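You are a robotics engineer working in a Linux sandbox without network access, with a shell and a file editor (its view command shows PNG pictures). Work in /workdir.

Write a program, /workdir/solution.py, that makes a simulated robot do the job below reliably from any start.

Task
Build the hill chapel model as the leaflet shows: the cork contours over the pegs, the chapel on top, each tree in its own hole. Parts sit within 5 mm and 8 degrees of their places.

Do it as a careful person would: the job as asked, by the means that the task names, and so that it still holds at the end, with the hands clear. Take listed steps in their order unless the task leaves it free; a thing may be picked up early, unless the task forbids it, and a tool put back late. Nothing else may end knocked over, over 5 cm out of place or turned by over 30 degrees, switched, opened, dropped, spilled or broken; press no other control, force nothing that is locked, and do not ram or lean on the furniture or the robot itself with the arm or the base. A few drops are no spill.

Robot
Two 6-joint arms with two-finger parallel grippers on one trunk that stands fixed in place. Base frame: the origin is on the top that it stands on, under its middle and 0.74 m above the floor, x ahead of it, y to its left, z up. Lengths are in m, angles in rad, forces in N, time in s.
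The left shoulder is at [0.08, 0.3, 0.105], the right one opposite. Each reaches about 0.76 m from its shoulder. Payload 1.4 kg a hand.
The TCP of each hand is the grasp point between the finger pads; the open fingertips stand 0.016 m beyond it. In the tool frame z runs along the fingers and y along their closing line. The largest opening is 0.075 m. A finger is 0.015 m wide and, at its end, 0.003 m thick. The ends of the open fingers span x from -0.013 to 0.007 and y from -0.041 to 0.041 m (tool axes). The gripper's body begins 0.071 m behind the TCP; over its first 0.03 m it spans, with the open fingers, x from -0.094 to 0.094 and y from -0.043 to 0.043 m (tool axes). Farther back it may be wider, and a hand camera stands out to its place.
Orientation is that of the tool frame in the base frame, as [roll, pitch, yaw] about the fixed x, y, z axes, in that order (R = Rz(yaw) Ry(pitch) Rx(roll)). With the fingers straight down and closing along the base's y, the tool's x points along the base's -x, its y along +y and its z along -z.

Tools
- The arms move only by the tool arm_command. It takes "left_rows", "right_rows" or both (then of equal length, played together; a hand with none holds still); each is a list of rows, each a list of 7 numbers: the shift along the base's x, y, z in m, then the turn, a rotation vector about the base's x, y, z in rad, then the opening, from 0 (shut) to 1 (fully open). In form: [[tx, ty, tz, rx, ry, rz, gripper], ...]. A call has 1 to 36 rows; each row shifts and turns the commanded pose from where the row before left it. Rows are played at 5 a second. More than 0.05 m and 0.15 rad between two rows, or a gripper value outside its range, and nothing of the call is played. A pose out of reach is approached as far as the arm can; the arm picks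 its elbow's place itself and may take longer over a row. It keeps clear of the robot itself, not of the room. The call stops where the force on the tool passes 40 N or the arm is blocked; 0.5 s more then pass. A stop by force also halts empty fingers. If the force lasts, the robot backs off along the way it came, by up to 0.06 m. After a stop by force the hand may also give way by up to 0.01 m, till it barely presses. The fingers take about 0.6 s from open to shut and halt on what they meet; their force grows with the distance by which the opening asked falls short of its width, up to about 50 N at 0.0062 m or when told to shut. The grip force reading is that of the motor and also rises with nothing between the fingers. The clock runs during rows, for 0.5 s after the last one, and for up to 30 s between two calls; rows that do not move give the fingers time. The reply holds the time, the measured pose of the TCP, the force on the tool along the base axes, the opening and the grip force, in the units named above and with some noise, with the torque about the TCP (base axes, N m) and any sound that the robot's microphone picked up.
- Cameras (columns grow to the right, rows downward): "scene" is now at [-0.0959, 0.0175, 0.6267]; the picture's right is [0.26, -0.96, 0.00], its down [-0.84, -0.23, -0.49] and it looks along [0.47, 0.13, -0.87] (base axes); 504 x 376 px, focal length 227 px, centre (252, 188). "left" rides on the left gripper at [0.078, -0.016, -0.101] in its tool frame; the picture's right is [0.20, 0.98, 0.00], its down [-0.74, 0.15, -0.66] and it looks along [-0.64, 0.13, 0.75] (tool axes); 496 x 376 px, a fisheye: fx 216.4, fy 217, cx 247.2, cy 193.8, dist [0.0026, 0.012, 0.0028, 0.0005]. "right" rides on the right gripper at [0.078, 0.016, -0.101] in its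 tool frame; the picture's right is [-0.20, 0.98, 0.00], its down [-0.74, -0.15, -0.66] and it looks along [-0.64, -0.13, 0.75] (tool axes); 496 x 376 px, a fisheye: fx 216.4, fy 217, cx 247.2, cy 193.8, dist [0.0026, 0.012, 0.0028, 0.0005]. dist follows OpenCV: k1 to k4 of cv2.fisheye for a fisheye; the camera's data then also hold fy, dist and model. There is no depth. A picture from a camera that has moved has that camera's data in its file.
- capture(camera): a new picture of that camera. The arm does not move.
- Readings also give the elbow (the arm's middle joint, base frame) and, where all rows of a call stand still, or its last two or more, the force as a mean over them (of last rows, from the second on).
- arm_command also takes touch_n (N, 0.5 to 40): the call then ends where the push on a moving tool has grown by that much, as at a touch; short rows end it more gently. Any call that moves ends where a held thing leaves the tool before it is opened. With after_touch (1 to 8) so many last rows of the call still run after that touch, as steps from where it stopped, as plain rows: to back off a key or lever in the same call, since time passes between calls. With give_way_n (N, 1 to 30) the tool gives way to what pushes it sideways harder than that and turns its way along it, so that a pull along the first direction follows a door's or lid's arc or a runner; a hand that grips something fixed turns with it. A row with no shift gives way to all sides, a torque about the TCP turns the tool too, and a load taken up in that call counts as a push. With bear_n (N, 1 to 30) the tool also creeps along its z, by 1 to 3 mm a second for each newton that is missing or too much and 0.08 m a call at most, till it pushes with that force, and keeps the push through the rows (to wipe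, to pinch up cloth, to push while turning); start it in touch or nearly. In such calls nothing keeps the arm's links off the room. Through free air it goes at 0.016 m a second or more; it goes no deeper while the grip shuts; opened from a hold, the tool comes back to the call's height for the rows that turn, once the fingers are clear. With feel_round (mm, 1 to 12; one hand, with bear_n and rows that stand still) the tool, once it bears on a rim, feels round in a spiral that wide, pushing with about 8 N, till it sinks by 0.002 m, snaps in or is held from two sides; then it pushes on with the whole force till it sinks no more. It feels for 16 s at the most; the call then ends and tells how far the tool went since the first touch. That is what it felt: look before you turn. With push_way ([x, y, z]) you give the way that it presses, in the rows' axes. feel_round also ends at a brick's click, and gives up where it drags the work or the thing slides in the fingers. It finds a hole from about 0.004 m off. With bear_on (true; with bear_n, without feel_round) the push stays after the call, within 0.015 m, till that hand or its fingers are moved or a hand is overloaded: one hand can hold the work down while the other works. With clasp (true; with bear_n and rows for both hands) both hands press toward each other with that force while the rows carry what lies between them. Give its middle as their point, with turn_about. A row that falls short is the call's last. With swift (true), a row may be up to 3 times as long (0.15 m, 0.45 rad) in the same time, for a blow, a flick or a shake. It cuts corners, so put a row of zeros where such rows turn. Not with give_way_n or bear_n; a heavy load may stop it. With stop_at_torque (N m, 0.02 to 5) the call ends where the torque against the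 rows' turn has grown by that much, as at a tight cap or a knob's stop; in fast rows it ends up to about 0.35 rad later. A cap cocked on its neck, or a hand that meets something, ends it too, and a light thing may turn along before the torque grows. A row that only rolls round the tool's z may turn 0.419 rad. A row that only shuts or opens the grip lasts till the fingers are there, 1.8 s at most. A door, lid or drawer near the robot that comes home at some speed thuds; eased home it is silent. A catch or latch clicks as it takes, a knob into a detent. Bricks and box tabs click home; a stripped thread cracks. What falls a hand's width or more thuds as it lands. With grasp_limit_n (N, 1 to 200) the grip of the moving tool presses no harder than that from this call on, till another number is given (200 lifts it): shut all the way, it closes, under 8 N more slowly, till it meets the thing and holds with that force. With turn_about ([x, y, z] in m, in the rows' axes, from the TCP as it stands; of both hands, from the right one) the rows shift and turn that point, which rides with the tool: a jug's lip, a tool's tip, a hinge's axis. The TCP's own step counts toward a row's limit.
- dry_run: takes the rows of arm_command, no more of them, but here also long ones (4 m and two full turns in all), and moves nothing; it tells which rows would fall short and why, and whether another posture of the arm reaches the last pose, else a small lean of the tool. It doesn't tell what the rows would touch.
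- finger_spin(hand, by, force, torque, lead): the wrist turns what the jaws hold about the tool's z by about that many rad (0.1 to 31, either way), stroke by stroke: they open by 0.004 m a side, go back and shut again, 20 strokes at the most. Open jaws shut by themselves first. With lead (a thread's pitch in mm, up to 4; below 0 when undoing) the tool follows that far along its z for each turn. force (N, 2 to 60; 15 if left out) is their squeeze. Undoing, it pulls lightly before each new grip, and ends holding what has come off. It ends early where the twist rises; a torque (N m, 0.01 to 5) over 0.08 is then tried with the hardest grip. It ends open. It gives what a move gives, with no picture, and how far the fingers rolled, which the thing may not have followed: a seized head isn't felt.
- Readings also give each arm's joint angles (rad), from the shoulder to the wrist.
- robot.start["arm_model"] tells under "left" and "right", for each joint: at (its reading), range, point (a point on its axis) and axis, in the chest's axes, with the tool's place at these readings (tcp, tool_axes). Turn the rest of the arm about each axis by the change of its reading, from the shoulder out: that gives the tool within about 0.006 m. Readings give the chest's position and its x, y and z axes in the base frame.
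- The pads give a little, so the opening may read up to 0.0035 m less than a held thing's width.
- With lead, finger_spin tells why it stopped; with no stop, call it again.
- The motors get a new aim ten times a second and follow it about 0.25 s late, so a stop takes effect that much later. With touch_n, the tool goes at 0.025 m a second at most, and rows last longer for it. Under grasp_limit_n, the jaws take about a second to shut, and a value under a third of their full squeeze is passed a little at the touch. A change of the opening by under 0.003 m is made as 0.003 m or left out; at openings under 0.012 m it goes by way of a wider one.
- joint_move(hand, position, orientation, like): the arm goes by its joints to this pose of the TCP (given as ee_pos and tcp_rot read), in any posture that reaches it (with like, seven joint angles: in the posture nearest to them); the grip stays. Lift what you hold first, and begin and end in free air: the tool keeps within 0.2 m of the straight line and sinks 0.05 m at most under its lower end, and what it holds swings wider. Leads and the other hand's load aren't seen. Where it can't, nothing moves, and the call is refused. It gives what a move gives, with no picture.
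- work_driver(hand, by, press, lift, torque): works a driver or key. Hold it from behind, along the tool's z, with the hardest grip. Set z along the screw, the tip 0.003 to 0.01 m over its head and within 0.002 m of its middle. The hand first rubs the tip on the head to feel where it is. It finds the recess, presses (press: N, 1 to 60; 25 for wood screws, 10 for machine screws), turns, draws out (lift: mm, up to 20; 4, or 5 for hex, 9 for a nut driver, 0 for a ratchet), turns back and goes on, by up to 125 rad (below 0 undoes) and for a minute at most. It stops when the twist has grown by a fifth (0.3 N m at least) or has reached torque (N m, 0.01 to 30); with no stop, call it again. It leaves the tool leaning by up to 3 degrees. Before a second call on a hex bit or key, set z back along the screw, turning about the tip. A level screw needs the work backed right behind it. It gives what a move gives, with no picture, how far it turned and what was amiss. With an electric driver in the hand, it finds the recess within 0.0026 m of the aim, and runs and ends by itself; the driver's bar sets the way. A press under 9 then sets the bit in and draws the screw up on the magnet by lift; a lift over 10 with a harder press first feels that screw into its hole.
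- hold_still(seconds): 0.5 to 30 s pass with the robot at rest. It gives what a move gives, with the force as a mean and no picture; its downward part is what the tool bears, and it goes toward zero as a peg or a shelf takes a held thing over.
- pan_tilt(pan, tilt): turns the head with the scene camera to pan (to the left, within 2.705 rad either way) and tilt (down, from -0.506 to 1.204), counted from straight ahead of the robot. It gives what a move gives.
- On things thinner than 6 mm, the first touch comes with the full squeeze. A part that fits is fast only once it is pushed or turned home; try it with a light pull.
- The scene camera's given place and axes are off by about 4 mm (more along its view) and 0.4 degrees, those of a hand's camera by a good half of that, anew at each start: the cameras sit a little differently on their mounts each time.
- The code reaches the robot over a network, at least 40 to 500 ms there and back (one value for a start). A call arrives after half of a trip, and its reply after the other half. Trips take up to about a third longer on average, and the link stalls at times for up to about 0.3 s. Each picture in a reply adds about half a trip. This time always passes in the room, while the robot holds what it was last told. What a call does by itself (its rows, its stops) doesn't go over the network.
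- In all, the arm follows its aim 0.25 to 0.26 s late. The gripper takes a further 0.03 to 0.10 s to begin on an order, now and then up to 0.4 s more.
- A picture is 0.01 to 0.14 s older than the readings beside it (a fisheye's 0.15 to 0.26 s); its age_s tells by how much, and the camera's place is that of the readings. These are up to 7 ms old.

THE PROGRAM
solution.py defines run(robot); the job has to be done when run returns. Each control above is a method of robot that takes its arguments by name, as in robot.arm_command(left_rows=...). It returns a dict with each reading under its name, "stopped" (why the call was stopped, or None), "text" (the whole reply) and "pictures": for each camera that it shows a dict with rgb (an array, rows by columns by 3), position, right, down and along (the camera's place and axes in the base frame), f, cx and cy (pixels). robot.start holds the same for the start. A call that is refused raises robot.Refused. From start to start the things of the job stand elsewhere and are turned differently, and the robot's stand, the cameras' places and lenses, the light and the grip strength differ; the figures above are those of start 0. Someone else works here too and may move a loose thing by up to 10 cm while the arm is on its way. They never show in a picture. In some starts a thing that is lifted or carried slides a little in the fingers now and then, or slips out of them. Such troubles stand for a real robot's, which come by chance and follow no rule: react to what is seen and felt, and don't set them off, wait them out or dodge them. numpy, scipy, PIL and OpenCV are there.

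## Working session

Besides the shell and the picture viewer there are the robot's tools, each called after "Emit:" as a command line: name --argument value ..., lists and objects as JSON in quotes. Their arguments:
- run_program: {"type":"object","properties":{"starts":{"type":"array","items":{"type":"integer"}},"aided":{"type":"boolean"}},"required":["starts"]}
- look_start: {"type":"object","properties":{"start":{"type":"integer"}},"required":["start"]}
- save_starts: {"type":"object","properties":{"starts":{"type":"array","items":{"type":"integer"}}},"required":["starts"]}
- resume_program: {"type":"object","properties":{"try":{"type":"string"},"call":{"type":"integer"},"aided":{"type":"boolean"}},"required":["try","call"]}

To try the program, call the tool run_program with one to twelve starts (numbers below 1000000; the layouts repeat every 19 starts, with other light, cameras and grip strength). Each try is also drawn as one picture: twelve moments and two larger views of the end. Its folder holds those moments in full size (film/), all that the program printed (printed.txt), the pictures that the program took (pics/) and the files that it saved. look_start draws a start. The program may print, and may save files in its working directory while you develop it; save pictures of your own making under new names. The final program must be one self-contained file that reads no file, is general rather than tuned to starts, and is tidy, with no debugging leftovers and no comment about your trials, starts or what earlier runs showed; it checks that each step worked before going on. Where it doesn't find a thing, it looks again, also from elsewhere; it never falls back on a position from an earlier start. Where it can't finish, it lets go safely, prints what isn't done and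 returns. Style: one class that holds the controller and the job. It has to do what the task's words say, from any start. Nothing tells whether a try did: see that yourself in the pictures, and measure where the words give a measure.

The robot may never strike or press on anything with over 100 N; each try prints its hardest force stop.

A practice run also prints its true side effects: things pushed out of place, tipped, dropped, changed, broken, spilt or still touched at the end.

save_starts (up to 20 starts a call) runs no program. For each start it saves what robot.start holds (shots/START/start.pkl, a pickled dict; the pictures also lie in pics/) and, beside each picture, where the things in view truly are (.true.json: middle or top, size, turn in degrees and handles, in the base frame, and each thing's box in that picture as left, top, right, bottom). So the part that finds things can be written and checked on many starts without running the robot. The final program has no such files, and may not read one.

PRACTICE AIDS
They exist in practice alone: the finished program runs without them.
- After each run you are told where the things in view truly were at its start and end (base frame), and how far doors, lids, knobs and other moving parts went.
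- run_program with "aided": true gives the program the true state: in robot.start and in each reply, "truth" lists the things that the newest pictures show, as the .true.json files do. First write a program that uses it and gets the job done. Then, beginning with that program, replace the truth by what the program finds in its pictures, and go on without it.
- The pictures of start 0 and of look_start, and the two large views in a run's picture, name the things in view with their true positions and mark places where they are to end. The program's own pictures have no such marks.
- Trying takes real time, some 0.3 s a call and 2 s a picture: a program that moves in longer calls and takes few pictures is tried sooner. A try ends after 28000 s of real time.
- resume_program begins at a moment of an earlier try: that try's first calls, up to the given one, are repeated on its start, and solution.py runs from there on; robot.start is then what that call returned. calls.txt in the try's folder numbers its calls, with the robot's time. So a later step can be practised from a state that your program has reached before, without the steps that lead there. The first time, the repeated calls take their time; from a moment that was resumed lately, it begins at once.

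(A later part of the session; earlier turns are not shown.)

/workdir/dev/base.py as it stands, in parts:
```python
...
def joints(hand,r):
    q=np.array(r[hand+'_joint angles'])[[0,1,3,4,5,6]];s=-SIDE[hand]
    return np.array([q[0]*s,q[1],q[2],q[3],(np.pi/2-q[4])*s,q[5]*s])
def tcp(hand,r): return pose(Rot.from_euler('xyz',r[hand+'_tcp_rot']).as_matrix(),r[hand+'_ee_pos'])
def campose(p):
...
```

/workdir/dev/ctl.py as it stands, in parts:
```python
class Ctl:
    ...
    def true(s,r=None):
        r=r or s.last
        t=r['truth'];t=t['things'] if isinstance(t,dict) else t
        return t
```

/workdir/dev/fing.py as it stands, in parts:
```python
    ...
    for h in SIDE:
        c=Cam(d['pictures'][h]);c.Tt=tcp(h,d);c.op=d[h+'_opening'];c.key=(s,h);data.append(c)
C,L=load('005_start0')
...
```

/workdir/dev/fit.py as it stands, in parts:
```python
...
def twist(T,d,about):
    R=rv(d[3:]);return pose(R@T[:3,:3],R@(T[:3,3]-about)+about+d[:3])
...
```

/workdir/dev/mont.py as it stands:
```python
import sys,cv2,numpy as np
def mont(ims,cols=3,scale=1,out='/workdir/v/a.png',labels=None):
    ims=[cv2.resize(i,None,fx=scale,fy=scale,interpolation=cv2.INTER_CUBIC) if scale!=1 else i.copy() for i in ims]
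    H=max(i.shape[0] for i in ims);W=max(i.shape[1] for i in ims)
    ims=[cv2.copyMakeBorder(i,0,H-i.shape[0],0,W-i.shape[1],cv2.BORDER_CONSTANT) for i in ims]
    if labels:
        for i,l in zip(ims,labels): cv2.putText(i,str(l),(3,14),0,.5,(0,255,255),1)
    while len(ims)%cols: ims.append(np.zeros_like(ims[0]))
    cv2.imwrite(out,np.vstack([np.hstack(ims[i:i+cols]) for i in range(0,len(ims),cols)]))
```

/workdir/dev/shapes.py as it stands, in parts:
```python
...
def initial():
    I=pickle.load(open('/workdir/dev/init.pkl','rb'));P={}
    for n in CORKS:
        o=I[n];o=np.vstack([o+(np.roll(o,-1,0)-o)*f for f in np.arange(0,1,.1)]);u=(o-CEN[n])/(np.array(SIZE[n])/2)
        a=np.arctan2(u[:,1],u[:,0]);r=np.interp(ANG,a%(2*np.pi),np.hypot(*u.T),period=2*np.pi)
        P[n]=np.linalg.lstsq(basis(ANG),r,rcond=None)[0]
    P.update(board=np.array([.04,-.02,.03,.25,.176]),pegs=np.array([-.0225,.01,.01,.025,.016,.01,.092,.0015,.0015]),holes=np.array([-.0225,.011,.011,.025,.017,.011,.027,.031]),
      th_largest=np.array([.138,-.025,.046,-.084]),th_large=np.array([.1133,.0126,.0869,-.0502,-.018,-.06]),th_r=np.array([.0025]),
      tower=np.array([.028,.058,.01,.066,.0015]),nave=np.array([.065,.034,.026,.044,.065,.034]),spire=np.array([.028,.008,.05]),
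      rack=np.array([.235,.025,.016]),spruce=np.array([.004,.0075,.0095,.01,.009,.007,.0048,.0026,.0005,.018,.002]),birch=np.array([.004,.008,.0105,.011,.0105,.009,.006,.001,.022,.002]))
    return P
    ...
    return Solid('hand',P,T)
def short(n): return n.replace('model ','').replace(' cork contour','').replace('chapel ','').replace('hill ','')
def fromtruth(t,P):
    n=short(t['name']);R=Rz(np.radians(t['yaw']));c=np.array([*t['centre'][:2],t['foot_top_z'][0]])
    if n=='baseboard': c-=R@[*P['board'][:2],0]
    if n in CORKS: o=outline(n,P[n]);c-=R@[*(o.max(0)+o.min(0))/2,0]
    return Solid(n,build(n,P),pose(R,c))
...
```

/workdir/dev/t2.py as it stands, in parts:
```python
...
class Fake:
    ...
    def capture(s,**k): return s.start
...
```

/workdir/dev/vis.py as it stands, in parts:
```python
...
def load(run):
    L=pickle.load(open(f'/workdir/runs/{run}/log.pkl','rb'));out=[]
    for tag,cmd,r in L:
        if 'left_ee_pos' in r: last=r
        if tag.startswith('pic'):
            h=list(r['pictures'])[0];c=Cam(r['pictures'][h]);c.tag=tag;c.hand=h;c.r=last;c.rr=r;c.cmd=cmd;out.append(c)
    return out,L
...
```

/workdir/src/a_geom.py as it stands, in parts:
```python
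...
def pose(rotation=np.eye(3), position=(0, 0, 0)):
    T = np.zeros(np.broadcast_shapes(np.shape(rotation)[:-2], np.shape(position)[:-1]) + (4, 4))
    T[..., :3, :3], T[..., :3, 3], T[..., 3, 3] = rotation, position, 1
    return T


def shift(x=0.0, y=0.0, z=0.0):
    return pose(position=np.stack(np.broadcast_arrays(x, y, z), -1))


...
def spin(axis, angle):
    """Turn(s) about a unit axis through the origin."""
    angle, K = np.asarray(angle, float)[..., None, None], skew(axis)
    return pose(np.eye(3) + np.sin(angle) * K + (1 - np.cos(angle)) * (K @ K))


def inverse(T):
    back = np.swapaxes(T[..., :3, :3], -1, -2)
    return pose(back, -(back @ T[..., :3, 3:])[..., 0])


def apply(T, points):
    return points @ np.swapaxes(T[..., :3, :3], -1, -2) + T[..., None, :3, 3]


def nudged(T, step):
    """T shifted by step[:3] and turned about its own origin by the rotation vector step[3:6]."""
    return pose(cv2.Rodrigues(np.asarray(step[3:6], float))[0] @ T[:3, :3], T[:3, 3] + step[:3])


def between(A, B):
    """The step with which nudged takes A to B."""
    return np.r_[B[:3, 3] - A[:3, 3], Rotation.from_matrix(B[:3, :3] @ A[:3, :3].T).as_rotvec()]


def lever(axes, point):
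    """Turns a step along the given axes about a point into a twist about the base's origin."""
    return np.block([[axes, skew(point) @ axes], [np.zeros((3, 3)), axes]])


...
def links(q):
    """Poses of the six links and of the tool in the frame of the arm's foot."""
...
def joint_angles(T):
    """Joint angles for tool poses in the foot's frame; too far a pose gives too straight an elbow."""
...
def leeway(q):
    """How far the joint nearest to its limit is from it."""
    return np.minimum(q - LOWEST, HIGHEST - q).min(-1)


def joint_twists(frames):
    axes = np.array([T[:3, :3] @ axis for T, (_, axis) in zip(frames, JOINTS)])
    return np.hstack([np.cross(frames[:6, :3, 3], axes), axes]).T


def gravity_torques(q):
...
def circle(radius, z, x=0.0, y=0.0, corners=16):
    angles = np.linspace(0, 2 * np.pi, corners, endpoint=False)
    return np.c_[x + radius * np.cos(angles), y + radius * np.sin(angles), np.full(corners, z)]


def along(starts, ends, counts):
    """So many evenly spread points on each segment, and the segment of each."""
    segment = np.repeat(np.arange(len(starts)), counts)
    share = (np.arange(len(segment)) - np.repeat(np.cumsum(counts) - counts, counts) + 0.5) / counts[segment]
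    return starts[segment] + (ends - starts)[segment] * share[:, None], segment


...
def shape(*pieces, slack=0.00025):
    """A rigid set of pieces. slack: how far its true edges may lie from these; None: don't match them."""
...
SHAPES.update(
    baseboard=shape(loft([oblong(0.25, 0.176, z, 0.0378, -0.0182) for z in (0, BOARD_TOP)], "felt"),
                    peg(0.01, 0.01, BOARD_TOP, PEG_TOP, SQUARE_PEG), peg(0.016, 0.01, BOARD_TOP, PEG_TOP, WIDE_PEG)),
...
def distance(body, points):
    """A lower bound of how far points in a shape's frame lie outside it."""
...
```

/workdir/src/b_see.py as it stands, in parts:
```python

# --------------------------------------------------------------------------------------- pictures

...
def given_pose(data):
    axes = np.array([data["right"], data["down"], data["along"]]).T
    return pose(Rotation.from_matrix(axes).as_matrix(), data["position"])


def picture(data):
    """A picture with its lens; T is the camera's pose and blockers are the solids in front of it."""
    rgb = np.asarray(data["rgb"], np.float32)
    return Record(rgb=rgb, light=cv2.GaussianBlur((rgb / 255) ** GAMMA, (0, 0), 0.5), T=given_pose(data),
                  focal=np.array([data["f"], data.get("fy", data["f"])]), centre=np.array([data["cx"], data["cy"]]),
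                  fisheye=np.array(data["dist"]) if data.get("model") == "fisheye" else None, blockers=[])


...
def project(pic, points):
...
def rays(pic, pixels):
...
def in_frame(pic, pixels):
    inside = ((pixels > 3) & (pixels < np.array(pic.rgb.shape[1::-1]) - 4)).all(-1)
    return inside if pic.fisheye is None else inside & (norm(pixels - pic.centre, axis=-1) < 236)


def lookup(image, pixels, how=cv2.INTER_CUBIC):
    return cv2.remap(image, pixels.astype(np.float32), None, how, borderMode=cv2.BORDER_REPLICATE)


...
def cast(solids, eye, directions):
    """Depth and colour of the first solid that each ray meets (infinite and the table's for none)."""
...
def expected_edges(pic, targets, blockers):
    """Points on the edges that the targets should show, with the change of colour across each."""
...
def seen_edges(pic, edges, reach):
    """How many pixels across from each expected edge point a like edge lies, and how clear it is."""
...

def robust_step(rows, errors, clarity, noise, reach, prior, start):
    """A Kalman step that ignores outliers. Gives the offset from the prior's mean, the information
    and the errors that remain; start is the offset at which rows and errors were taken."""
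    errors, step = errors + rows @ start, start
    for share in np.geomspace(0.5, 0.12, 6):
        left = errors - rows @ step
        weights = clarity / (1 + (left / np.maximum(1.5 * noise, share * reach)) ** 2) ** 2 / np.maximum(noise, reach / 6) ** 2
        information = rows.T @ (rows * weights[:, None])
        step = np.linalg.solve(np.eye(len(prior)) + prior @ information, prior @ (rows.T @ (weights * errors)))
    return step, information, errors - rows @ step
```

```bash
cd /workdir/src; python3 - <<'E'
s=open('b_see.py').read()
a=s.index('def robust_step')
s=s[:a]+'''def robust_step(rows, errors, clarity, noise, reach, prior, start):
    """A Kalman step that ignores outliers; rows and errors were taken at the offset start.

    Gives the pull (prior @ pull is the new offset), the information and the errors that remain."""
    errors, step = errors + rows @ start, start
    for share in np.geomspace(0.5, 0.12, 6):
        outlier = (errors - rows @ step) / np.maximum(1.5 * noise, share * reach)
        weights = clarity / ((1 + outlier ** 2) * np.maximum(noise, reach / 6)) ** 2
        information = rows.T @ (rows * weights[:, None])
        pull = np.linalg.solve(np.eye(len(prior)) + information @ prior, rows.T @ (weights * errors))
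        step = prior @ pull
    return pull, information, errors - rows @ step


def agreement(edges, errors, clarity, count):
    """For each of count owners, how many of its edge points were found and how many were expected."""
    weight = np.minimum(edges.strength / 20, 1)
    found = (clarity > 0) & (abs(errors) < np.minimum(2 * edges.noise, 3))
    return np.bincount(edges.owner, weight * found, count), np.bincount(edges.owner, weight, count)


def fit_alone(body, T, sigmas, pics):
    """Fit one shape to pictures with known cameras: its pose and its edge points found and expected."""
    start, prior = T, np.diag(np.square(sigmas))
    for span in (2.0, 1.2, 0.7, 0.35, 0):
        parts = []
        for pic in pics:
            edges = expected_edges(pic, [Record(shape=body, T=T)], pic.blockers)
            rows = edges.twist @ lever(np.eye(3), T[:3, 3])
            reach = np.clip(span * norm(rows * sigmas, axis=1), 2, 24)
            edges.noise += 0.2
            parts.append((rows, *seen_edges(pic, edges, reach), edges.noise, reach, edges.strength, edges.owner))
        rows, errors, clarity, noise, reach, strength, owner = map(np.concatenate, zip(*parts))
        pull, _, errors = robust_step(rows, errors, clarity, noise, reach, prior, between(start, T))
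        T = nudged(start, prior @ pull)
    found, expected = agreement(Record(strength=strength, noise=noise, owner=owner), errors, clarity, 1)
    return T, found[0], expected[0]


# ---------------------------------------------------------------------------------- finding things

CELL = 0.004
GRID = np.stack(np.meshgrid(np.arange(0, 1.0, CELL), np.arange(-0.7, 0.9, CELL), indexing="ij"), -1)


def prepare_search(pic, known):
    """Note what known solids hide in a picture, and its colours as they differ from the table's."""
    height, width = pic.rgb.shape[:2]
    pixels = np.stack(np.meshgrid(np.arange(0, width, 2), np.arange(0, height, 2)), -1).reshape(-1, 2)
    eye, directions = pic.T[:3, 3], rays(pic, pixels)
    depth = cast(known, eye, directions)[0]
    pic.depth = cv2.resize(np.minimum(depth, 9).reshape(-1, (width + 1) // 2).astype(np.float32), (width, height),
                           interpolation=cv2.INTER_NEAREST)
    red, green, blue = np.log(cv2.GaussianBlur(pic.rgb, (0, 0), 0.7) + 2).transpose(2, 0, 1)
    tones = np.stack([red - green, blue - green, green], -1)
    floor = eye + directions * (eye[2] / np.maximum(-directions[:, 2:], 1e-3))
    bare = tones[::2, ::2].reshape(-1, 3)[np.isinf(depth) & in_frame(pic, pixels) & (norm(floor - (0.35, 0.1, 0), axis=1) < 0.5)]
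    bare = bare if len(bare) > 200 else tones.reshape(-1, 3)
    blueness = bare[:, 1] - bare[:, 0]
    pic.tones = tones - np.median(bare[blueness >= np.percentile(blueness, 60)], 0)


def colour_map(pics, colour, grid, z):
    """How far the pictures show a colour at the grid's points at height z; 0 where none sees them."""
    def odds(tones, name):
        mean = np.array(COLOURS[name]) - (0, 0, 0.15 * (name != "table"))
        return np.exp(-0.5 * (((tones - mean) / np.r_[0.045 + 0.2 * abs(mean[:2]), 0.4]) ** 2).sum(-1))

    points, total, weights = np.dstack([grid, np.full(grid.shape[:2], z)]), 0, 1e-6
    for pic in pics:
        pixels, ranges = project(pic, points), norm(points - pic.T[:3, 3], axis=-1)
        tones = lookup(pic.tones, pixels, cv2.INTER_LINEAR)
        weight = (in_frame(pic, pixels) & (ranges < lookup(pic.depth, pixels, cv2.INTER_NEAREST))) / ranges ** 2
        own, rival = odds(tones, colour), odds(tones, "stone" if colour == "table" else "table")
        total, weights = total + weight * own / (own + rival + 0.03), weights + weight
    return (total / weights).astype(np.float32)


def likely_poses(body, rest, turns, pics, grid, count):
    """The poses (rest, turned and shifted over the grid) whose level sections match the colours best."""
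    heights = apply(rest, body.corners)[:, 2]
    size = int((norm(apply(rest, body.corners)[:, :2], axis=1).max() + 0.016) / CELL)
    cells = np.stack(np.meshgrid(*[np.arange(-size, size + 1) * CELL] * 2, indexing="ij"), -1)
    shares = (0.9,) if np.ptp(heights) < 0.015 else (0.15, 0.28, 0.45, 0.6)
    sections = []
    for z in heights.min() + np.ptp(heights) * np.array(shares):
        points = apply(inverse(rest), np.dstack([cells, np.full(cells.shape[:2], z)]))
        for colour in {piece.colour for piece in body.pieces} - {"wood", "bark"}:
            outside = distance(Record(pieces=[p for p in body.pieces if p.colour == colour]), points)
            inside, ring = outside < 0.0005, (outside > 0.002) & (outside < 0.012)
            if inside.sum() > 6:
                kernel = (inside / inside.sum() - ring / ring.sum()).astype(np.float32)
                sections.append((colour_map(pics, colour, grid, z), kernel))
    peaks = []
    for yaw in turns:
        warp = cv2.getRotationMatrix2D((size, size), np.degrees(yaw), 1)
        score = sum(cv2.filter2D(colours, -1, cv2.warpAffine(kernel, warp, kernel.shape), borderType=cv2.BORDER_CONSTANT)
                    for colours, kernel in sections) / len(sections)
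        for cell in np.argwhere((score > 0.1) & (score == cv2.dilate(score, np.ones((9, 9))))):
            peaks.append((score[tuple(cell)], *grid[tuple(cell)], yaw))
    chosen = []
    for _, x, y, yaw in sorted(peaks, reverse=True):
        rivals = [other for u, v, other in chosen if np.hypot(x - u, y - v) < 0.6 * body.radius]
        if len(chosen) < count and len(rivals) < 3 and all(np.cos(yaw - other) < 0.93 for other in rivals):
            chosen.append((x, y, yaw))
    return [shift(x, y) @ spin(Z, yaw) @ rest for x, y, yaw in chosen]
'''
open('b_see.py','w').write(s)
E
cat > c_parts.py <<'E'


# ------------------------------------------------------------------------------------------ parts

FOLDS = {"nave": 2, "tower": 4, "spire": 4, "spruce": 24, "birch": 24}
FLAT = np.array([1, 1, 0, 0, 0, 1])
E
cat > d_class.py <<'E'


class ChapelBuilder:
    """Sees, plans and moves the two arms to build the model."""

    def __init__(self, robot):
        self.robot, self.state, self.spread = robot, np.zeros(0), np.zeros((0, 0))
        self.arms = [self.new_arm(name) for name in SIDES]
        head = self.new_node("head", None, np.eye(4), [0] * 6)
        self.scene = self.new_node("scene", head, np.eye(4), [0.004] * 3 + [0.007] * 3 + [0.3] * 3)
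        self.things = {}
        for name in ["baseboard", "leaflet", *OUTLINES, "rack", *RACK_ROW, "tower", "spire", "nave"]:
            kind = name.split()[0]
            self.things[name] = self.new_node(name, None, None, [0] * 6, kind=kind, shape=SHAPES[kind], sure=False)
        self.board = self.things["baseboard"]
        self.read(robot.start)

    # ------------------------------------------------------------------------------- the estimate

    def new_node(self, name, parent, T, sigmas, **fields):
        """A frame that rides on a parent (None: the table), with its errors in the filter's state."""
        block = slice(len(self.state), len(self.state) + len(sigmas))
        self.state, self.spread = np.pad(self.state, (0, len(sigmas))), np.pad(self.spread, (0, len(sigmas)))
        self.spread[block, block] = np.diag(np.square(sigmas))
        return Record(name=name, parent=parent, T=T, block=block, **fields)

    def new_arm(self, name):
        """Each joint's reading errs by an offset, by sag under load, by play and by a drifting rest."""
        start = self.robot.start
        foot = self.new_node("foot", None, shift(0.06, 0.3 * SIDES[name]), [0.007] * 3 + [0.015] * 3)
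        tool = pose(Rotation.from_euler("xyz", start[name + "_tcp_rot"]).as_matrix(), start[name + "_ee_pos"])
        q = joint_angles(inverse(foot.T) @ tool)
        arm = self.new_node(name, foot, None, np.r_[[0.04] * 6, 0, 0.002, 0.003, 0.01, 0.01, 0.01, [0.002] * 6, DRIFT],
                            side=SIDES[name], q=q, home=q[0], command=q, play=np.zeros(6), grip=FULL_OPENING,
                            bias=np.zeros(6), friction=FRICTION.copy(), held=None)
        arm.camera = self.new_node(name, arm, inverse(tool) @ given_pose(start["pictures"][name]),
                                   [0.002] * 3 + [0.006] * 3 + [0.5, 0.5, 0.3])
        return arm

    def read(self, reply):
        for arm in self.arms:
            tool = pose(Rotation.from_euler("xyz", reply[arm.name + "_tcp_rot"]).as_matrix(), reply[arm.name + "_ee_pos"])
            self.note_motion(arm, tool)
            arm.opening = reply[arm.name + "_opening"]

    def note_motion(self, arm, tool):
        """Take a new reading of the tool's pose; the drifting part of the error fades as the arm moves."""
        q = joint_angles(inverse(arm.parent.T) @ tool)
        drift = slice(arm.block.stop - 6, arm.block.stop)
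        fade = np.exp(-abs(q - arm.q).sum() / 0.4)
        self.state[drift] *= fade
        self.spread[drift] *= fade
        self.spread[:, drift] *= fade
        self.spread[drift, drift] += np.diag((1 - fade ** 2) * DRIFT ** 2)
        arm.play, arm.q = np.clip(arm.play + (q - arm.q) / 0.004, -1, 1), q
        arm.causes = np.array([np.ones(6), gravity_torques(q), arm.play, np.ones(6)])

    def joint_errors(self, arm, state):
        return (state[arm.block].reshape(4, 6) * arm.causes).sum(0)

    def placement(self, node, state):
        """A node's pose, and the twist that it gets from a change of the state."""
        if node is None:
            return np.eye(4), np.zeros((6, len(state)))
        base, twists = self.placement(node.parent, state)
        if node in self.arms:
            frames = base @ links(node.q + self.joint_errors(node, state))
            twists[:, node.block] = (joint_twists(frames)[:, None] * node.causes).reshape(6, -1)
            return frames[-1], twists
        T = base @ nudged(node.T, state[node.block])
        twists[:, node.block][:, :6] = lever(base[:3, :3], T[:3, 3])
        return T, twists

    def where(self, node):
        return self.placement(node, self.state)[0]

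    def put_node(self, node, parent, T, sigmas):
        """Start afresh with a node at pose T on a parent."""
        node.parent, node.T, node.sure = parent, T, True
        self.state[node.block] = self.spread[node.block] = self.spread[:, node.block] = 0
        self.spread[node.block, node.block] = np.diag(np.square(sigmas))

    def loosened(self, spread, node, sigmas):
        """The spread with more doubt about a thing's pose or an arm's joints."""
        spread, last = spread.copy(), np.arange(node.block.stop - 6, node.block.stop)
        spread[last, last] += np.square(sigmas)
        return spread

    def arm_solids(self, arm, q, opening):
        """Fingers, hand and links for joint readings q."""
        frames = np.moveaxis(self.where(arm.parent) @ links(q + self.joint_errors(arm, self.state)), -3, 0)
        parts = [(FINGERS[side], frames[-1] @ shift(y=side * opening / 2)) for side in FINGERS]
        parts += [(HANDS[arm.side], frames[-1]), *zip(LINK_SHAPES[::-1], frames[3::-1])]
        return [Record(shape=body, T=T) for body, T in parts]

    def robot_solids(self, without=None):
        solids = [solid for arm in self.arms if arm is not without for solid in self.arm_solids(arm, arm.q, arm.opening)]
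        return solids + [Record(shape=STAND, T=np.eye(4))]

    def solids(self, things):
        return [Record(shape=thing.shape, T=self.where(thing)) for thing in things]

    def sure_things(self):
        return [thing for thing in self.things.values() if thing.sure and (thing.parent is not self.board or self.board.sure)]

    # ------------------------------------------------------------------------------------- seeing

    def fit(self, data, camera, things, spread):
        """The state and spread that a picture leads to, and how well each thing then agrees with it."""
        pic, state, arm = picture(data), self.state, camera.parent
        focal, centre = pic.focal, pic.centre
        carried = [(thing, thing.shape, np.eye(4)) for thing in things]
        blockers = self.robot_solids(without=arm)
        if arm in self.arms:
            carried += [(arm, FINGERS[side], shift(y=side * arm.opening / 2)) for side in FINGERS]
            carried += [(arm, HANDS[arm.side], np.eye(4))]
            blockers += self.arm_solids(arm, arm.q, arm.opening)[-2:]
        edged = [item for item in carried if item[1].slack and not (item[0] is arm and arm.held)]
        hiding = [item for item in carried if not item[1].slack or (item[0] is arm and arm.held)]
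        for turn in range(9):
            pic.T, camera_twists = self.placement(camera, state)
            lens = state[camera.block][6:]
            pic.centre, pic.focal = centre + lens[:2], focal + lens[2]
            placed = [self.placement(node, state) for node, _, _ in edged]
            targets = [Record(shape=body, T=T @ offset) for (_, body, offset), (T, _) in zip(edged, placed)]
            pic.blockers = blockers + [Record(shape=body, T=self.placement(node, state)[0] @ offset)
                                       for node, body, offset in hiding]
            edges = expected_edges(pic, targets, pic.blockers)
            rows = np.zeros((len(edges.owner), len(state)))
            for number, (_, twists) in enumerate(placed):
                rows[edges.owner == number] = edges.twist[edges.owner == number] @ (twists - camera_twists)
            rows[:, camera.block][:, 6:] = np.c_[edges.across, (edges.across * (edges.pixel - centre) / focal).sum(1)]
            used = np.flatnonzero(rows.any(0) & (spread.diagonal() > 0))
            rows, prior = rows[:, used], spread[np.ix_(used, used)]
            doubt = np.sqrt(((rows @ prior) * rows).sum(1) + edges.noise ** 2)
            reach = np.maximum(np.minimum(3 * doubt, 30) * 0.65 ** turn, np.maximum(2, 2.5 * edges.noise))
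            errors, clarity = seen_edges(pic, edges, reach)
            weights = clarity / (1 + np.bincount(edges.owner)[edges.owner] / 60)
            pull, information, errors = robust_step(rows, errors, weights, edges.noise, reach, prior, (state - self.state)[used])
            state = self.state + spread[:, used] @ pull
            if turn and (reach <= np.maximum(2, 2.5 * edges.noise)).all():
                break
        spread = spread - spread[:, used] @ np.linalg.solve(np.eye(len(used)) + information @ prior, information) @ spread[used]
        found, expected = agreement(edges, errors, clarity, len(edged))
        names = [thing.name for thing in things]
        pic.T, pic.blockers, pic.edges, pic.errors = self.placement(camera, state)[0], pic.blockers + targets[len(things):], edges, errors * np.where(clarity > 0, 1, np.nan)
        pic.found, pic.expected = dict(zip(names, found)), dict(zip(names, expected))
        pic.share = {name: (pic.found[name] + 1) / (pic.expected[name] + 1) for name in names}
        return Record(pic=pic, state=state, spread=(spread + spread.T) / 2)

    def absorb(self, data, camera):
        """Correct the estimate by a picture. Things that it shows a little off are followed; those
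        that it doesn't show where they should be are no longer sure."""
        if camera is self.scene:
            camera.parent.T = given_pose(data)
        else:
            self.note_motion(camera.parent, given_pose(data) @ inverse(camera.T))
        things, spread = self.sure_things(), self.spread
        best = self.fit(data, camera, things, spread)
        doubtful = [thing for thing in things if best.pic.expected[thing.name] > 15 and best.pic.share[thing.name] < 0.6]
        for _ in range(2 if doubtful else 0):
            loose = self.spread
            for thing in doubtful:
                loose = self.loosened(loose, thing, JOLT * (FLAT if thing.parent is None else 1))
            trial = self.fit(data, camera, things, loose)
            better = [thing for thing in doubtful if trial.pic.share[thing.name] > max(0.5, best.pic.share[thing.name] + 0.15)]
            if len(better) == len(doubtful):
                best, spread = trial, loose
            if len(better) in (0, len(doubtful)):
                break
            doubtful = better
        lost = [thing for thing in things if best.pic.expected[thing.name] > 15 and best.pic.share[thing.name] < 0.3]
        for thing in lost:
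            thing.sure = thing.parent is self.board and self.board in lost
        if lost:
            best = self.fit(data, camera, self.sure_things(), spread)
        self.state, self.spread = best.state, best.spread
        return best.pic

    def look(self, camera):
        return self.absorb(self.robot.capture(camera=camera.name)["pictures"][camera.name], camera)

    def search(self, thing, pics):
        """Look for a thing on the table in pictures; true if it is found."""
        body = STOCKED_RACK if thing.kind == "rack" else thing.shape
        others = self.solids(other for other in self.sure_things() if other is not thing)
        pics = [Record(**{**vars(pic), "blockers": pic.blockers + others}) for pic in pics]
        for pic in pics:
            prepare_search(pic, pic.blockers)
        turns = np.arange(0, 2 * np.pi / FOLDS.get(thing.kind, 1) - 0.01, np.pi / 18)
        sigmas = np.array([0.004 + 0.04 * body.radius] * 3 + [0.12] * 3) * FLAT
        fits = [fit_alone(body, T, sigmas, pics) for T in likely_poses(body, np.eye(4), turns, pics, GRID, 6)]
        self.fits = fits
        fits = [(found / (expected + 8), T) for T, found, expected in fits]
        share, T = max(fits, key=lambda fit: fit[0], default=(0, None))
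        if share < 0.45:
            return False
        self.put_node(thing, None, T, sigmas * 0.6)
        return True
E
cat >> c_parts.py <<'E'
DRIFT = np.array([0.001, 0.001, 0.001, 0.0015, 0.0015, 0.0015])
FRICTION = np.array([0.004, 0.012, 0.012, 0.006, 0.007, 0.005])
JOLT = np.array([0.004, 0.004, 0.004, 0.06, 0.06, 0.06])
E
cat > tools.py <<'E'
import sys,pickle,json,glob,time,os
sys.path.insert(0,'/workdir/dev')
from mont import mont
PARTS=sorted(glob.glob('/workdir/src/[a-f]_*.py'))
def source(): return ''.join(open(p).read() for p in PARTS)
open('/tmp/job_src.py','w').write(source())
exec(compile(source(),'/tmp/job_src.py','exec'))
np.set_printoptions(precision=4,suppress=True,linewidth=170)
def gam(a,g=.75): return (255*(a/255.)**g).astype(np.uint8)[:,:,::-1].copy()
def short(n): return n.replace('model ','').replace(' cork contour','').replace('chapel ','').replace('hill ','')
def truth_of(i):
    t={}
    for f in sorted(glob.glob(f'/workdir/shots/{i}/**/*.true.json',recursive=True)):
        j=json.load(open(f));j=j['things'] if isinstance(j,dict) else j
        for x in j: t[(x['name'],tuple(x['centre']))]=x
    return list(t.values())
def true_poses(th):
    out={};trees=[]
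    for t in th:
        n=short(t['name'])
        if n not in SHAPES: continue
        T=spin(Z,np.radians(t['yaw']));m=SHAPES[n].middle*[1,1,0] if n!='leaflet' else np.zeros(3)
        T[:3,3]=np.r_[t['centre'][:2],t['foot_top_z'][0]]-T[:3,:3]@m
        if n in('spruce','birch'): trees.append((t['centre'][0],n,T))
        else: out[n]=T
    trees.sort(key=lambda a:a[0])
    if len(trees)>=4 and [t[1] for t in trees[:4]]==['spruce','birch','spruce','spruce']:
        d=trees[3][2][:3,3]-trees[0][2][:3,3];R=shift(*trees[2][2][:2,3])@spin(Z,np.arctan2(d[1],d[0]));out['rack']=R
        for n,x in RACK_ROW.items(): out[n]=R@shift(x,0,.004)
    return out
def yaw_of(T): return np.degrees(np.arctan2(T[1,0],T[0,0]))
def err(name,T,U):
    f=360/FOLDS.get(name.split()[0],1);m=SHAPES[name.split()[0]].middle[None]
    return np.r_[(apply(T,m)-apply(U,m))[0]*1e3,(yaw_of(T)-yaw_of(U)+f/2)%f-f/2]
def draw(pic,scale=2):
    im=cv2.resize(gam(pic.rgb),None,fx=scale,fy=scale,interpolation=cv2.INTER_CUBIC)
    for u,x,n in zip((pic.edges.pixel+.5)*scale-.5,pic.errors,pic.edges.noise):
        cv2.circle(im,tuple(np.round(u*16).astype(int)),8*scale//1,(255,0,0) if np.isnan(x) else (0,255,0) if abs(x)<2*n else (0,0,255),-1,cv2.LINE_AA,4)
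    return im
def wire(pic,solids,scale=2,im=None,col=(0,255,255)):
    if im is None: im=cv2.resize(gam(pic.rgb),None,fx=scale,fy=scale,interpolation=cv2.INTER_CUBIC)
    for s in solids:
        for p in s.shape.pieces:
          for q in (p,*p.holes):
            P=along(apply(s.T,q.starts),apply(s.T,q.ends),np.full(len(q.starts),12))[0];u=project(pic,P).reshape(-1,12,2)
            for l in u:
                if in_frame(pic,l).any() and abs(l).max()<2000: cv2.polylines(im,[np.round(((l+.5)*scale-.5)*16).astype(np.int32)],False,col,1,cv2.LINE_AA,4)
    return im
def start_of(i): return pickle.load(open(f'/workdir/shots/{i}/start.pkl','rb'))
E
cat > t_scene.py <<'E'
from tools import *
ims=[]
for i in map(int,sys.argv[1:]):
    S=start_of(i);b=ChapelBuilder(Record(start=S));U=true_poses(truth_of(i));pic=picture(S['pictures']['scene']);pic.blockers=b.robot_solids()
    print(i,end=' ')
    for n,t in b.things.items():
        if n in RACK_ROW: continue
        t0=time.time();ok=b.search(t,[pic])
        print('  ',n,ok,err(n,b.where(t),U[n]).round(0) if ok and n in U else '',[(int(f),int(e),int(norm(err(n,T,U[n]))) if n in U else -1) for T,f,e in b.fits],round(time.time()-t0,1))
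    ims.append(wire(pic,b.solids(b.sure_things()),2,wire(pic,b.robot_solids(),col=(255,0,255))))
mont(ims,2,1,'/workdir/v/c03.png')
E
python3 t_scene.py 0 1
```

```text
0    baseboard True [ 7.  5.  0. -0.] [(93, 105, 8), (48, 132, 99), (66, 94, 180), (28, 123, 110), (16, 159, 79), (21, 114, 105)] 0.4
   leaflet False  [(28, 109, 332), (0, 59, 725), (24, 147, 301), (2, 108, 889), (39, 122, 424), (32, 144, 373)] 0.7
   largest False  [(37, 116, 499), (26, 128, 559), (42, 107, 512), (38, 117, 534), (17, 93, 572), (48, 115, 537)] 0.4
   large True [8. 4. 0. 0.] [(105, 105, 8), (24, 66, 189), (63, 101, 180), (32, 63, 163), (25, 77, 234), (105, 105, 8)] 0.4
   medium True [8. 4. 0. 0.] [(57, 57, 8), (42, 62, 179), (57, 57, 8), (21, 57, 157), (23, 54, 114), (10, 52, 214)] 0.3
   small False  [(16, 45, 586), (16, 42, 562), (13, 45, 597), (16, 45, 576), (7, 29, 541), (6, 72, 537)] 0.3
   smallest True [7. 4. 0. 0.] [(37, 37, 8), (30, 41, 179), (20, 50, 1035), (11, 49, 1010), (15, 54, 979), (5, 55, 951)] 0.3
   rack True [8. 5. 0. 0.] [(76, 77, 9), (51, 76, 188), (46, 77, 198), (27, 54, 149), (25, 67, 131), (17, 36, 225)] 1.2
   tower False  [(1, 49, 751), (1, 14, 757), (2, 19, 757), (2, 22, 762), (1, 49, 745), (0, 37, 748)] 0.3
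   spire True [7. 6. 0. 1.] [(23, 23, 8), (13, 16, 28), (14, 15, 22), (2, 7, 213), (8, 9, 216), (4, 8, 206)] 0.3
   nave True [-404. -291.    0.   46.] [(12, 18, 458), (1, 45, 652), (12, 18, 458), (7, 11, 519), (18, 25, 499), (3, 7, 520)] 0.5
1    baseboard True [ 1. -5.  0.  0.] [(122, 162, 5), (69, 159, 101), (83, 160, 179), (37, 158, 101), (18, 138, 93), (12, 128, 145)] 0.4
   leaflet True [253. -26.   0.  43.] [(37, 121, 457), (2, 83, 934), (16, 25, 423), (99, 178, 257), (28, 142, 541), (0, 84, 874)] 0.7
   largest True [ 2. -6.  0.  0.] [(44, 112, 541), (67, 67, 6), (36, 129, 581), (28, 58, 179), (29, 111, 588), (67, 67, 6)] 0.3
   large True [ 1. -5.  0. -0.] [(104, 104, 4), (25, 77, 189), (48, 106, 180), (104, 104, 4), (27, 76, 170), (27, 81, 236)] 0.3
   medium True [-0. -6.  0.  0.] [(62, 62, 5), (46, 68, 179), (41, 72, 564), (23, 67, 567), (62, 62, 5), (20, 44, 565)] 0.3
   small True [ 2. -7.  0. -0.] [(59, 60, 6), (43, 59, 179), (14, 36, 523), (12, 25, 527), (67, 77, 9), (11, 31, 556)] 0.3
   smallest True [ 0. -7.  0. -1.] [(31, 31, 6), (18, 29, 178), (31, 32, 6), (2, 39, 909), (3, 45, 895), (9, 65, 715)] 0.3
   rack True [ 1. -6.  0.  0.] [(71, 71, 6), (48, 70, 186), (45, 74, 202), (32, 62, 144), (28, 61, 140), (20, 53, 159)] 1.1
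   tower False  [(1, 43, 427), (1, 47, 427), (1, 36, 427), (0, 3, 341), (0, 12, 568), (10, 37, 502)] 0.3
   spire True [ 3. -7.  0. -8.] [(15, 15, 7), (22, 22, 11), (11, 15, 41), (6, 7, 92), (3, 4, 83), (5, 8, 232)] 0.3
   nave False  [(7, 26, 615), (3, 38, 358), (0, 10, 416), (7, 21, 614), (5, 21, 603), (13, 25, 305)] 0.5
```

View /workdir/v/c03.png

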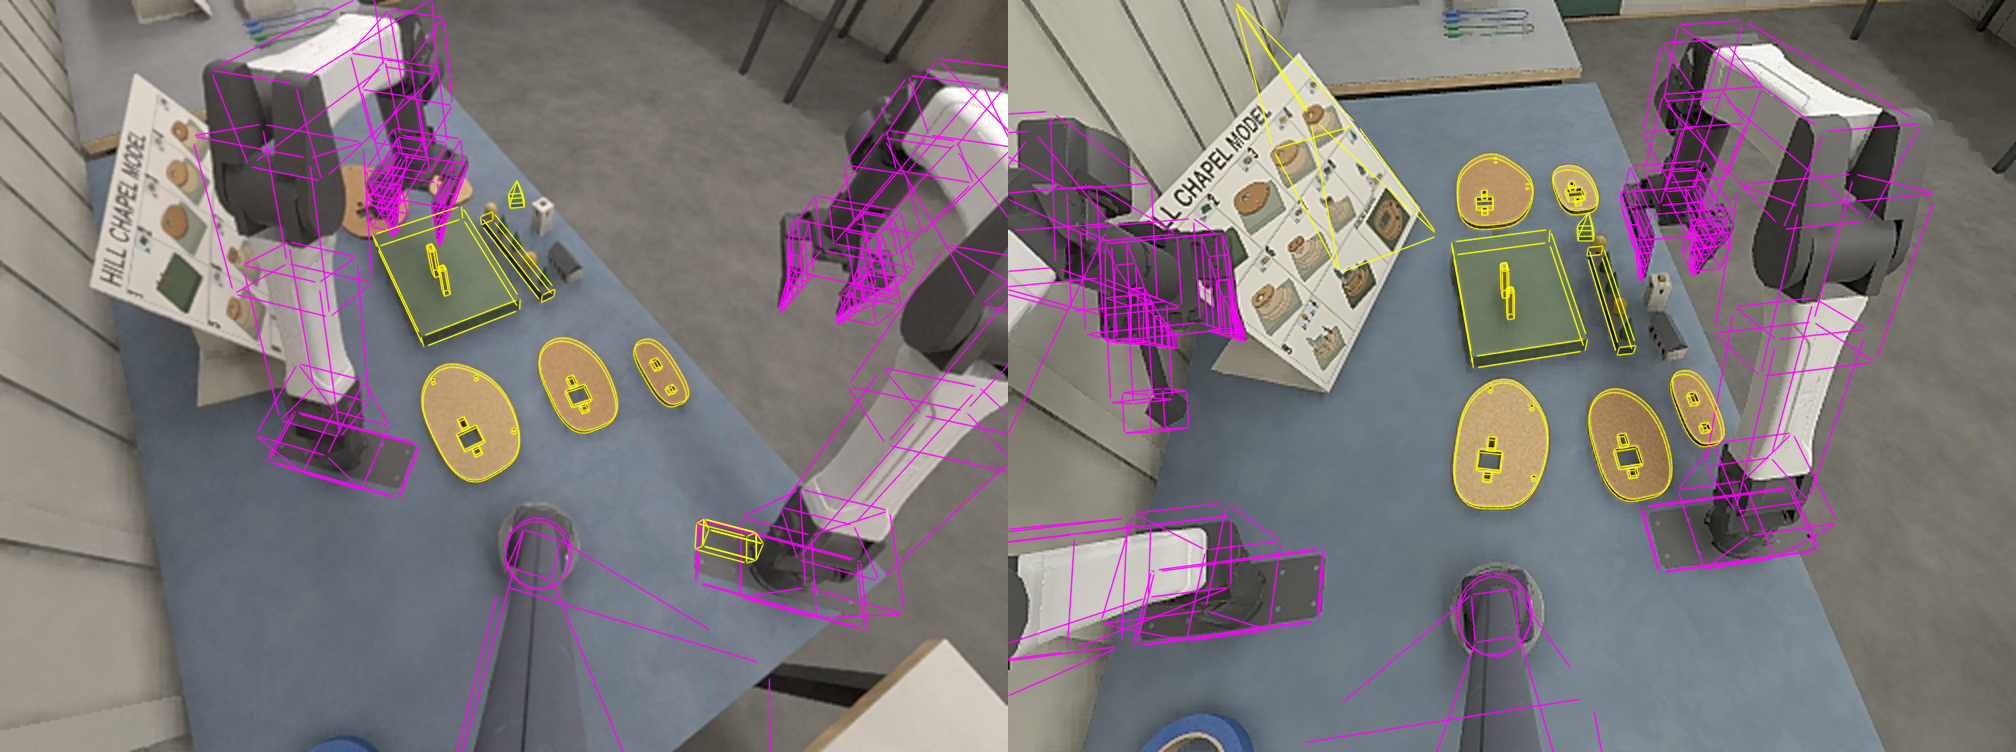

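```bash
cd /workdir/src; cat > e_move.py <<'E'

    # ------------------------------------------------------------------------------------- moving

    def readings_for(self, arm, T):
        """The joint readings at which the tool is truly at T."""
        return joint_angles(inverse(self.where(arm.parent)) @ T) - self.joint_errors(arm, self.state)

    def tool_at(self, arm, q):
        return self.where(arm.parent) @ links(q + self.joint_errors(arm, self.state))[..., -1, :, :]

    def drive(self, arm, waypoints, pace=0.012, grip=None, joints=True, **options):
        """Go through joint readings, aiming ahead of each joint by its friction. Gives the reply."""
        commands, before, senses = [arm.command], arm.q, np.zeros(6)
        for q in waypoints:
            moving = (abs(q - before) > 0.0005) & joints
            lead = arm.bias + np.sign(q - before) * moving * arm.friction
            commands += [before + lead] * int(abs(q - before).max() > 0.1) + [q + lead]
            senses, before = np.where(moving, np.sign(q - before), senses), q
        poses = [links(arm.command)[-1]]
        for a, b in zip(commands, commands[1:]):
            fine = links(np.linspace(a, b, 9))[:, -1]
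            steps = np.array([between(A, B) for A, B in zip(fine, fine[1:])])
            count = 8 * max(norm(steps[:, :3], axis=1).max() / pace, norm(steps[:, 3:], axis=1).max() / 0.13)
            poses += list(links(np.linspace(a, b, int(count) + 2)[1:])[:, -1])
        arm.grip = arm.grip if grip is None else float(np.clip(grip, 0, FULL_OPENING))
        rows = [[*between(A, B).tolist(), arm.grip / FULL_OPENING] for A, B in zip(poses, poses[1:] + poses[-1:])]
        for first in range(0, len(rows), 36):
            reply = self.robot.arm_command(**{arm.name + "_rows": rows[first:first + 36]}, **options)
            self.read(reply)
            if reply["stopped"]:
                arm.command = arm.q + arm.bias
                return reply
        arm.command = commands[-1]
        surprise = abs(senses) * np.clip(arm.command - arm.q - arm.bias - senses * arm.friction, -0.012, 0.012)
        arm.bias += 0.5 * surprise
        arm.friction = np.clip(arm.friction + 0.25 * senses * surprise, 0.4 * FRICTION, 1.8 * FRICTION)
        return reply

    def clearance(self, arm, q, opening, things, load=None, enough=0.02):
        """How far the arm at readings q stays from things, the table and the robot; bulky parts count
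        as nearer. load: a shape and its pose in the tool's frame."""
        moving = self.arm_solids(arm, q, opening)
        spares = [0, 0, 0.004, 0.008, 0.008, 0.008]
        pairs = list(zip(moving, spares))
        if load:
            pairs.append((Record(shape=load[0], T=moving[2].T @ load[1]), 0))
        fixed = self.solids(things) + self.robot_solids(without=arm)
        gaps = np.full(len(q), enough)
        for number, (solid, spare) in enumerate(pairs):
            gaps = np.minimum(gaps, apply(solid.T, solid.shape.corners)[..., 2].min(-1) - spare)
            for other in fixed + (moving[-2:] if number not in (3, 4, 5) else []):
                spare_too = spare + (0.008 if other.shape.slack is None else 2 * other.shape.slack)
                gaps = np.minimum(gaps, gap(solid.shape, solid.T, other.shape, other.T, enough + spare_too) - spare_too)
        return gaps

    def obstacles(self, *but):
        return [thing for thing in self.things.values()
                if thing.T is not None and thing.parent not in self.arms and thing not in but]

    def load_of(self, arm):
        return arm.held and (arm.held.shape, nudged(arm.held.T, self.state[arm.held.block]))

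    def raised(self, arm, q, height, tuck):
        """Readings that lift the tool to a height, drawn in by tuck or as far as the arm's length asks."""
        T = links(q)[-1]
        inward = np.linspace(tuck, 0.35, 36) * min(1, norm(T[:2, 3]) - 0.1 + 0.4)
        options = joint_angles(shift(-inward * np.cos(q[0]), -inward * np.sin(q[0]), max(0, height - T[2, 3])) @ T)
        return np.clip(options[np.argmax(options[:, 2] > 0.6)], LOWEST, HIGHEST)

    def route(self, arm, goal, opening):
        """Waypoints to the readings goal that pass well over everything, or None."""
        things, load = self.obstacles(), self.load_of(arm)
        top = max([0.092] + [apply(self.where(thing), thing.shape.corners)[:, 2].max() for thing in things if thing.kind != "leaflet"])
        best = (0.0, None)
        for extra, tuck in product((0.06, 0.12, 0.2), (0, 0.07, 0.15)):
            path = [arm.q, *[self.raised(arm, q, top + extra, tuck) for q in (arm.q, goal)], goal]
            if abs(goal - arm.q).max() < 0.35 and (extra, tuck) == (0.06, 0):
                path = [arm.q, goal]
            q = np.vstack([np.linspace(a, b, int(abs(b - a).max() / 0.04) + 2) for a, b in zip(path, path[1:])])
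            gaps = self.clearance(arm, q, opening, things, load)
            tools = links(q)[:, -1, :3, 3]
            wanted = np.min([gaps[end] - 0.002 + 0.15 * norm(tools - tools[end], axis=1) for end in (0, -1)], 0)
            margin = (gaps - np.minimum(wanted, 0.018)).min()
            if margin >= 0:
                return path[1:]
            if gaps.min() > best[0]:
                best = (gaps.min(), path[1:])
        return best[1]

    def travel(self, arm, goal, grip=None):
        """Go to the readings goal through free air; true on arrival."""
        path = self.route(arm, goal, max(arm.opening, grip or 0))
        return path is not None and not self.drive(arm, path, 0.04, grip)["stopped"]

    def park_readings(self, arm):
        return np.array([arm.home, -0.3, 1.12, 1.5, 0, 0])

    def view(self, arm, target, turn=0.0):
        """Take a picture of a place from well above, with the hand turned so far from facing it."""
        facing = np.arctan2(*(target - self.where(arm.parent)[:3, 3])[1::-1])
        tilt, heading, away = np.array(list(product(np.radians(range(0, 61, 10)), np.radians(range(-90, 91, 15)), (0.17, 0.22, 0.28, 0.35)))).T
        tools = shift(*target) @ spin(Z, facing + heading) @ spin(Y, -tilt) @ FINGERS_DOWN @ shift(z=-away)
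        q = self.readings_for(arm, tools)
        costs = abs(heading - turn) + 2 * abs(tilt - 0.4) + 6 * away
        order = [i for i in np.argsort(costs) if leeway(q[i]) > 0.05 and tools[i, 2, 3] > 0.16][:60]
        clear = self.clearance(arm, q[order], FULL_OPENING, self.obstacles(), self.load_of(arm), 0.04) >= 0.04 if order else []
        for i in np.array(order, int)[clear][:3]:
            if self.travel(arm, q[i]):
                return self.look(arm.camera)
        return None
E
cat > dbg.py <<'E'


import pickle, time
np.set_printoptions(precision=4, suppress=True, linewidth=200)


class Recorder:
    def __init__(s, robot):
        s.robot, s.start, s.Refused, s.log, s.n = robot, robot.start, robot.Refused, [("start", {}, s.strip(robot.start))], 0
        s.last = robot.start

    def strip(s, r):
        r = dict(r)
        r["pictures"] = {k: {a: b for a, b in p.items() if a != "rgb"} for k, p in (r.get("pictures") or {}).items()}
        return r

    def __getattr__(s, name):
        def call(**kw):
            r = getattr(s.robot, name)(**kw)
            s.n += 1
            s.log.append((name, kw, s.strip(r)))
            s.last = r
            if r.get("stopped"):
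                print(f"[{s.n}] STOPPED", r["stopped"])
            return r
        return call

    def save(s):
        pickle.dump(s.log, open("log.pkl", "wb"))
E
cat > x1.py <<'E'


def run(robot):
    R = Recorder(robot)
    try:
        b = ChapelBuilder(R)
        for arm in b.arms:
            b.drive(arm, [b.park_readings(arm)], 0.04)
            print(arm.name, 'park err', (arm.q - b.park_readings(arm)).round(3))
        for t in R.start['truth'] + R.capture(camera='scene')['truth']:
            n = t['name'].replace('model ', '').replace(' cork contour', '').replace('chapel ', '').replace('hill ', '')
            if n in b.things:
                T = spin(Z, np.radians(t['yaw'])); m = SHAPES[n].middle * [1, 1, 0] * (n != 'leaflet')
                T[:3, 3] = np.r_[t['centre'][:2], 0] - T[:3, :3] @ m
                b.put_node(b.things[n], None, T, FLAT * np.repeat([.002, .02], 3))
        B = b.where(b.board)
        arm = min(b.arms, key=lambda a: norm(b.where(a.parent)[:3, 3] - B[:3, 3]))
        other = [a for a in b.arms if a is not arm][0]
        c = apply(B, np.array([[.04, -.02, .03], [.04, -.17, .02], [0, -.2, .02]]))
        for a, tg, turn in ((arm, c[0], 0), (arm, c[1], .7), (arm, c[2], -.7), (other, b.where(b.things['medium'])[:3, 3], 0)):
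            if a is other: b.travel(arm, b.park_readings(arm))
            t0 = time.time(); p = b.view(a, tg, turn)
            print(a.name, None if p is None else {k: (int(p.found[k]), int(p.expected[k])) for k in p.found}, round(time.time() - t0, 1))
    finally:
        R.save()
E
cat > mk.sh <<'E'
#!/bin/bash
cd /workdir/src; cat [a-f]_*.py dbg.py $1 > /workdir/solution.py; python3 -m py_compile /workdir/solution.py
E
chmod +x mk.sh; ./mk.sh x1.py; cat > t_fake.py <<'E'
from tools import *
class Fake:
    Refused=Exception
    def __init__(s,i):
        s.start=start_of(i);s.start['truth']=truth_of(i);s.r=dict(s.start)
        s.T={h:pose(Rotation.from_euler('xyz',s.r[h+'_tcp_rot']).as_matrix(),s.r[h+'_ee_pos']) for h in SIDES}
    def arm_command(s,**kw):
        r=dict(s.r,stopped=None)
        for h in SIDES:
            for w in kw.get(h+'_rows',[]):
                assert norm(w[:3])<=.05 and norm(w[3:6])<=.15,w
                s.T[h]=nudged(s.T[h],np.array(w))
            r[h+'_ee_pos']=s.T[h][:3,3];r[h+'_tcp_rot']=Rotation.from_matrix(s.T[h][:3,:3]).as_euler('xyz')
        print('   rows',[len(v) for v in kw.values()],[r[h+'_ee_pos'] for h in SIDES]);s.r=r;return r
    def capture(s,camera):
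        p=dict(s.start['pictures'][camera])
        if camera!='scene':
            T0=pose(Rotation.from_euler('xyz',s.start[camera+'_tcp_rot']).as_matrix(),s.start[camera+'_ee_pos']);T=s.T[camera]@inverse(T0)@given_pose(p)
            p.update(position=T[:3,3],right=T[:3,0],down=T[:3,1],along=T[:3,2])
        return dict(pictures={camera:p},truth=s.start['truth'])
exec(open('dbg.py').read()+open('x1.py').read())
os.chdir('/tmp');run(Fake(int(sys.argv[1])))
E
python3 t_fake.py 1
```

```text
   rows [8] [array([0.288 , 0.2989, 0.3724]), array([ 0.3968, -0.2954,  0.1244])]
left park err [ 0.     0.012 -0.012  0.006  0.007  0.005]
   rows [10] [array([0.288 , 0.2989, 0.3724]), array([ 0.2815, -0.2994,  0.3773])]
right park err [-0.    -0.012 -0.012  0.006 -0.007 -0.005]
right None 0.0
right None 0.0
right None 0.0
   rows [2] [array([0.288 , 0.2989, 0.3724]), array([ 0.2918, -0.2962,  0.366 ])]
left None 0.0
```

```bash
cd /workdir/src; sed -i 's/0.04) >= 0.04 if order/0.04) > 0.035 if order/' e_move.py; python3 t_fake.py 1; python3 t_fake.py 0; ./mk.sh x1.py
```

```text
   rows [8] [array([0.288 , 0.2989, 0.3724]), array([ 0.3968, -0.2954,  0.1244])]
left park err [ 0.     0.012 -0.012  0.006  0.007  0.005]
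   rows [10] [array([0.288 , 0.2989, 0.3724]), array([ 0.2815, -0.2994,  0.3773])]
right park err [-0.    -0.012 -0.012  0.006 -0.007 -0.005]
   rows [13] [array([0.288 , 0.2989, 0.3724]), array([ 0.4247, -0.1088,  0.1859])]
right {'large': (0, 0), 'medium': (0, 0), 'smallest': (0, 0), 'nave': (0, 0)} 0.4
   rows [9] [array([0.288 , 0.2989, 0.3724]), array([ 0.4486, -0.2805,  0.1777])]
right {'smallest': (0, 0)} 0.2
   rows [17] [array([0.288 , 0.2989, 0.3724]), array([ 0.4013, -0.2274,  0.1784])]
right {} 0.2
   rows [12] [array([0.288 , 0.2989, 0.3724]), array([ 0.287, -0.298,  0.372])]
   rows [19] [array([ 0.1446, -0.0859,  0.1911]), array([ 0.287, -0.298,  0.372])]
left {} 0.1
   rows [10] [array([0.2815, 0.2994, 0.3773]), array([ 0.397 , -0.2953,  0.1246])]
left park err [-0.    -0.012 -0.012  0.006  0.007  0.005]
   rows [10] [array([0.2815, 0.2994, 0.3773]), array([ 0.2815, -0.2995,  0.3773])]
right park err [ 0.    -0.012 -0.012  0.006 -0.007 -0.005]
   rows [10] [array([0.3531, 0.2693, 0.1865]), array([ 0.2815, -0.2995,  0.3773])]
left {'leaflet': (52, 77), 'large': (0, 0), 'medium': (0, 46), 'smallest': (0, 17), 'spire': (0, 26)} 0.7
   rows [9] [array([0.4604, 0.1507, 0.1855]), array([ 0.2815, -0.2995,  0.3773])]
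left {'leaflet': (12, 65), 'large': (0, 0), 'medium': (0, 0), 'smallest': (0, 0)} 0.2
   rows [13] [array([0.4695, 0.1594, 0.1907]), array([ 0.2815, -0.2995,  0.3773])]
left {'leaflet': (0, 0), 'large': (0, 0)} 0.2
   rows [13] [array([0.2855, 0.2981, 0.3723]), array([ 0.2815, -0.2995,  0.3773])]
   rows [13] [array([0.2855, 0.2981, 0.3723]), array([ 0.1919, -0.0763,  0.2037])]
right {} 0.3
```

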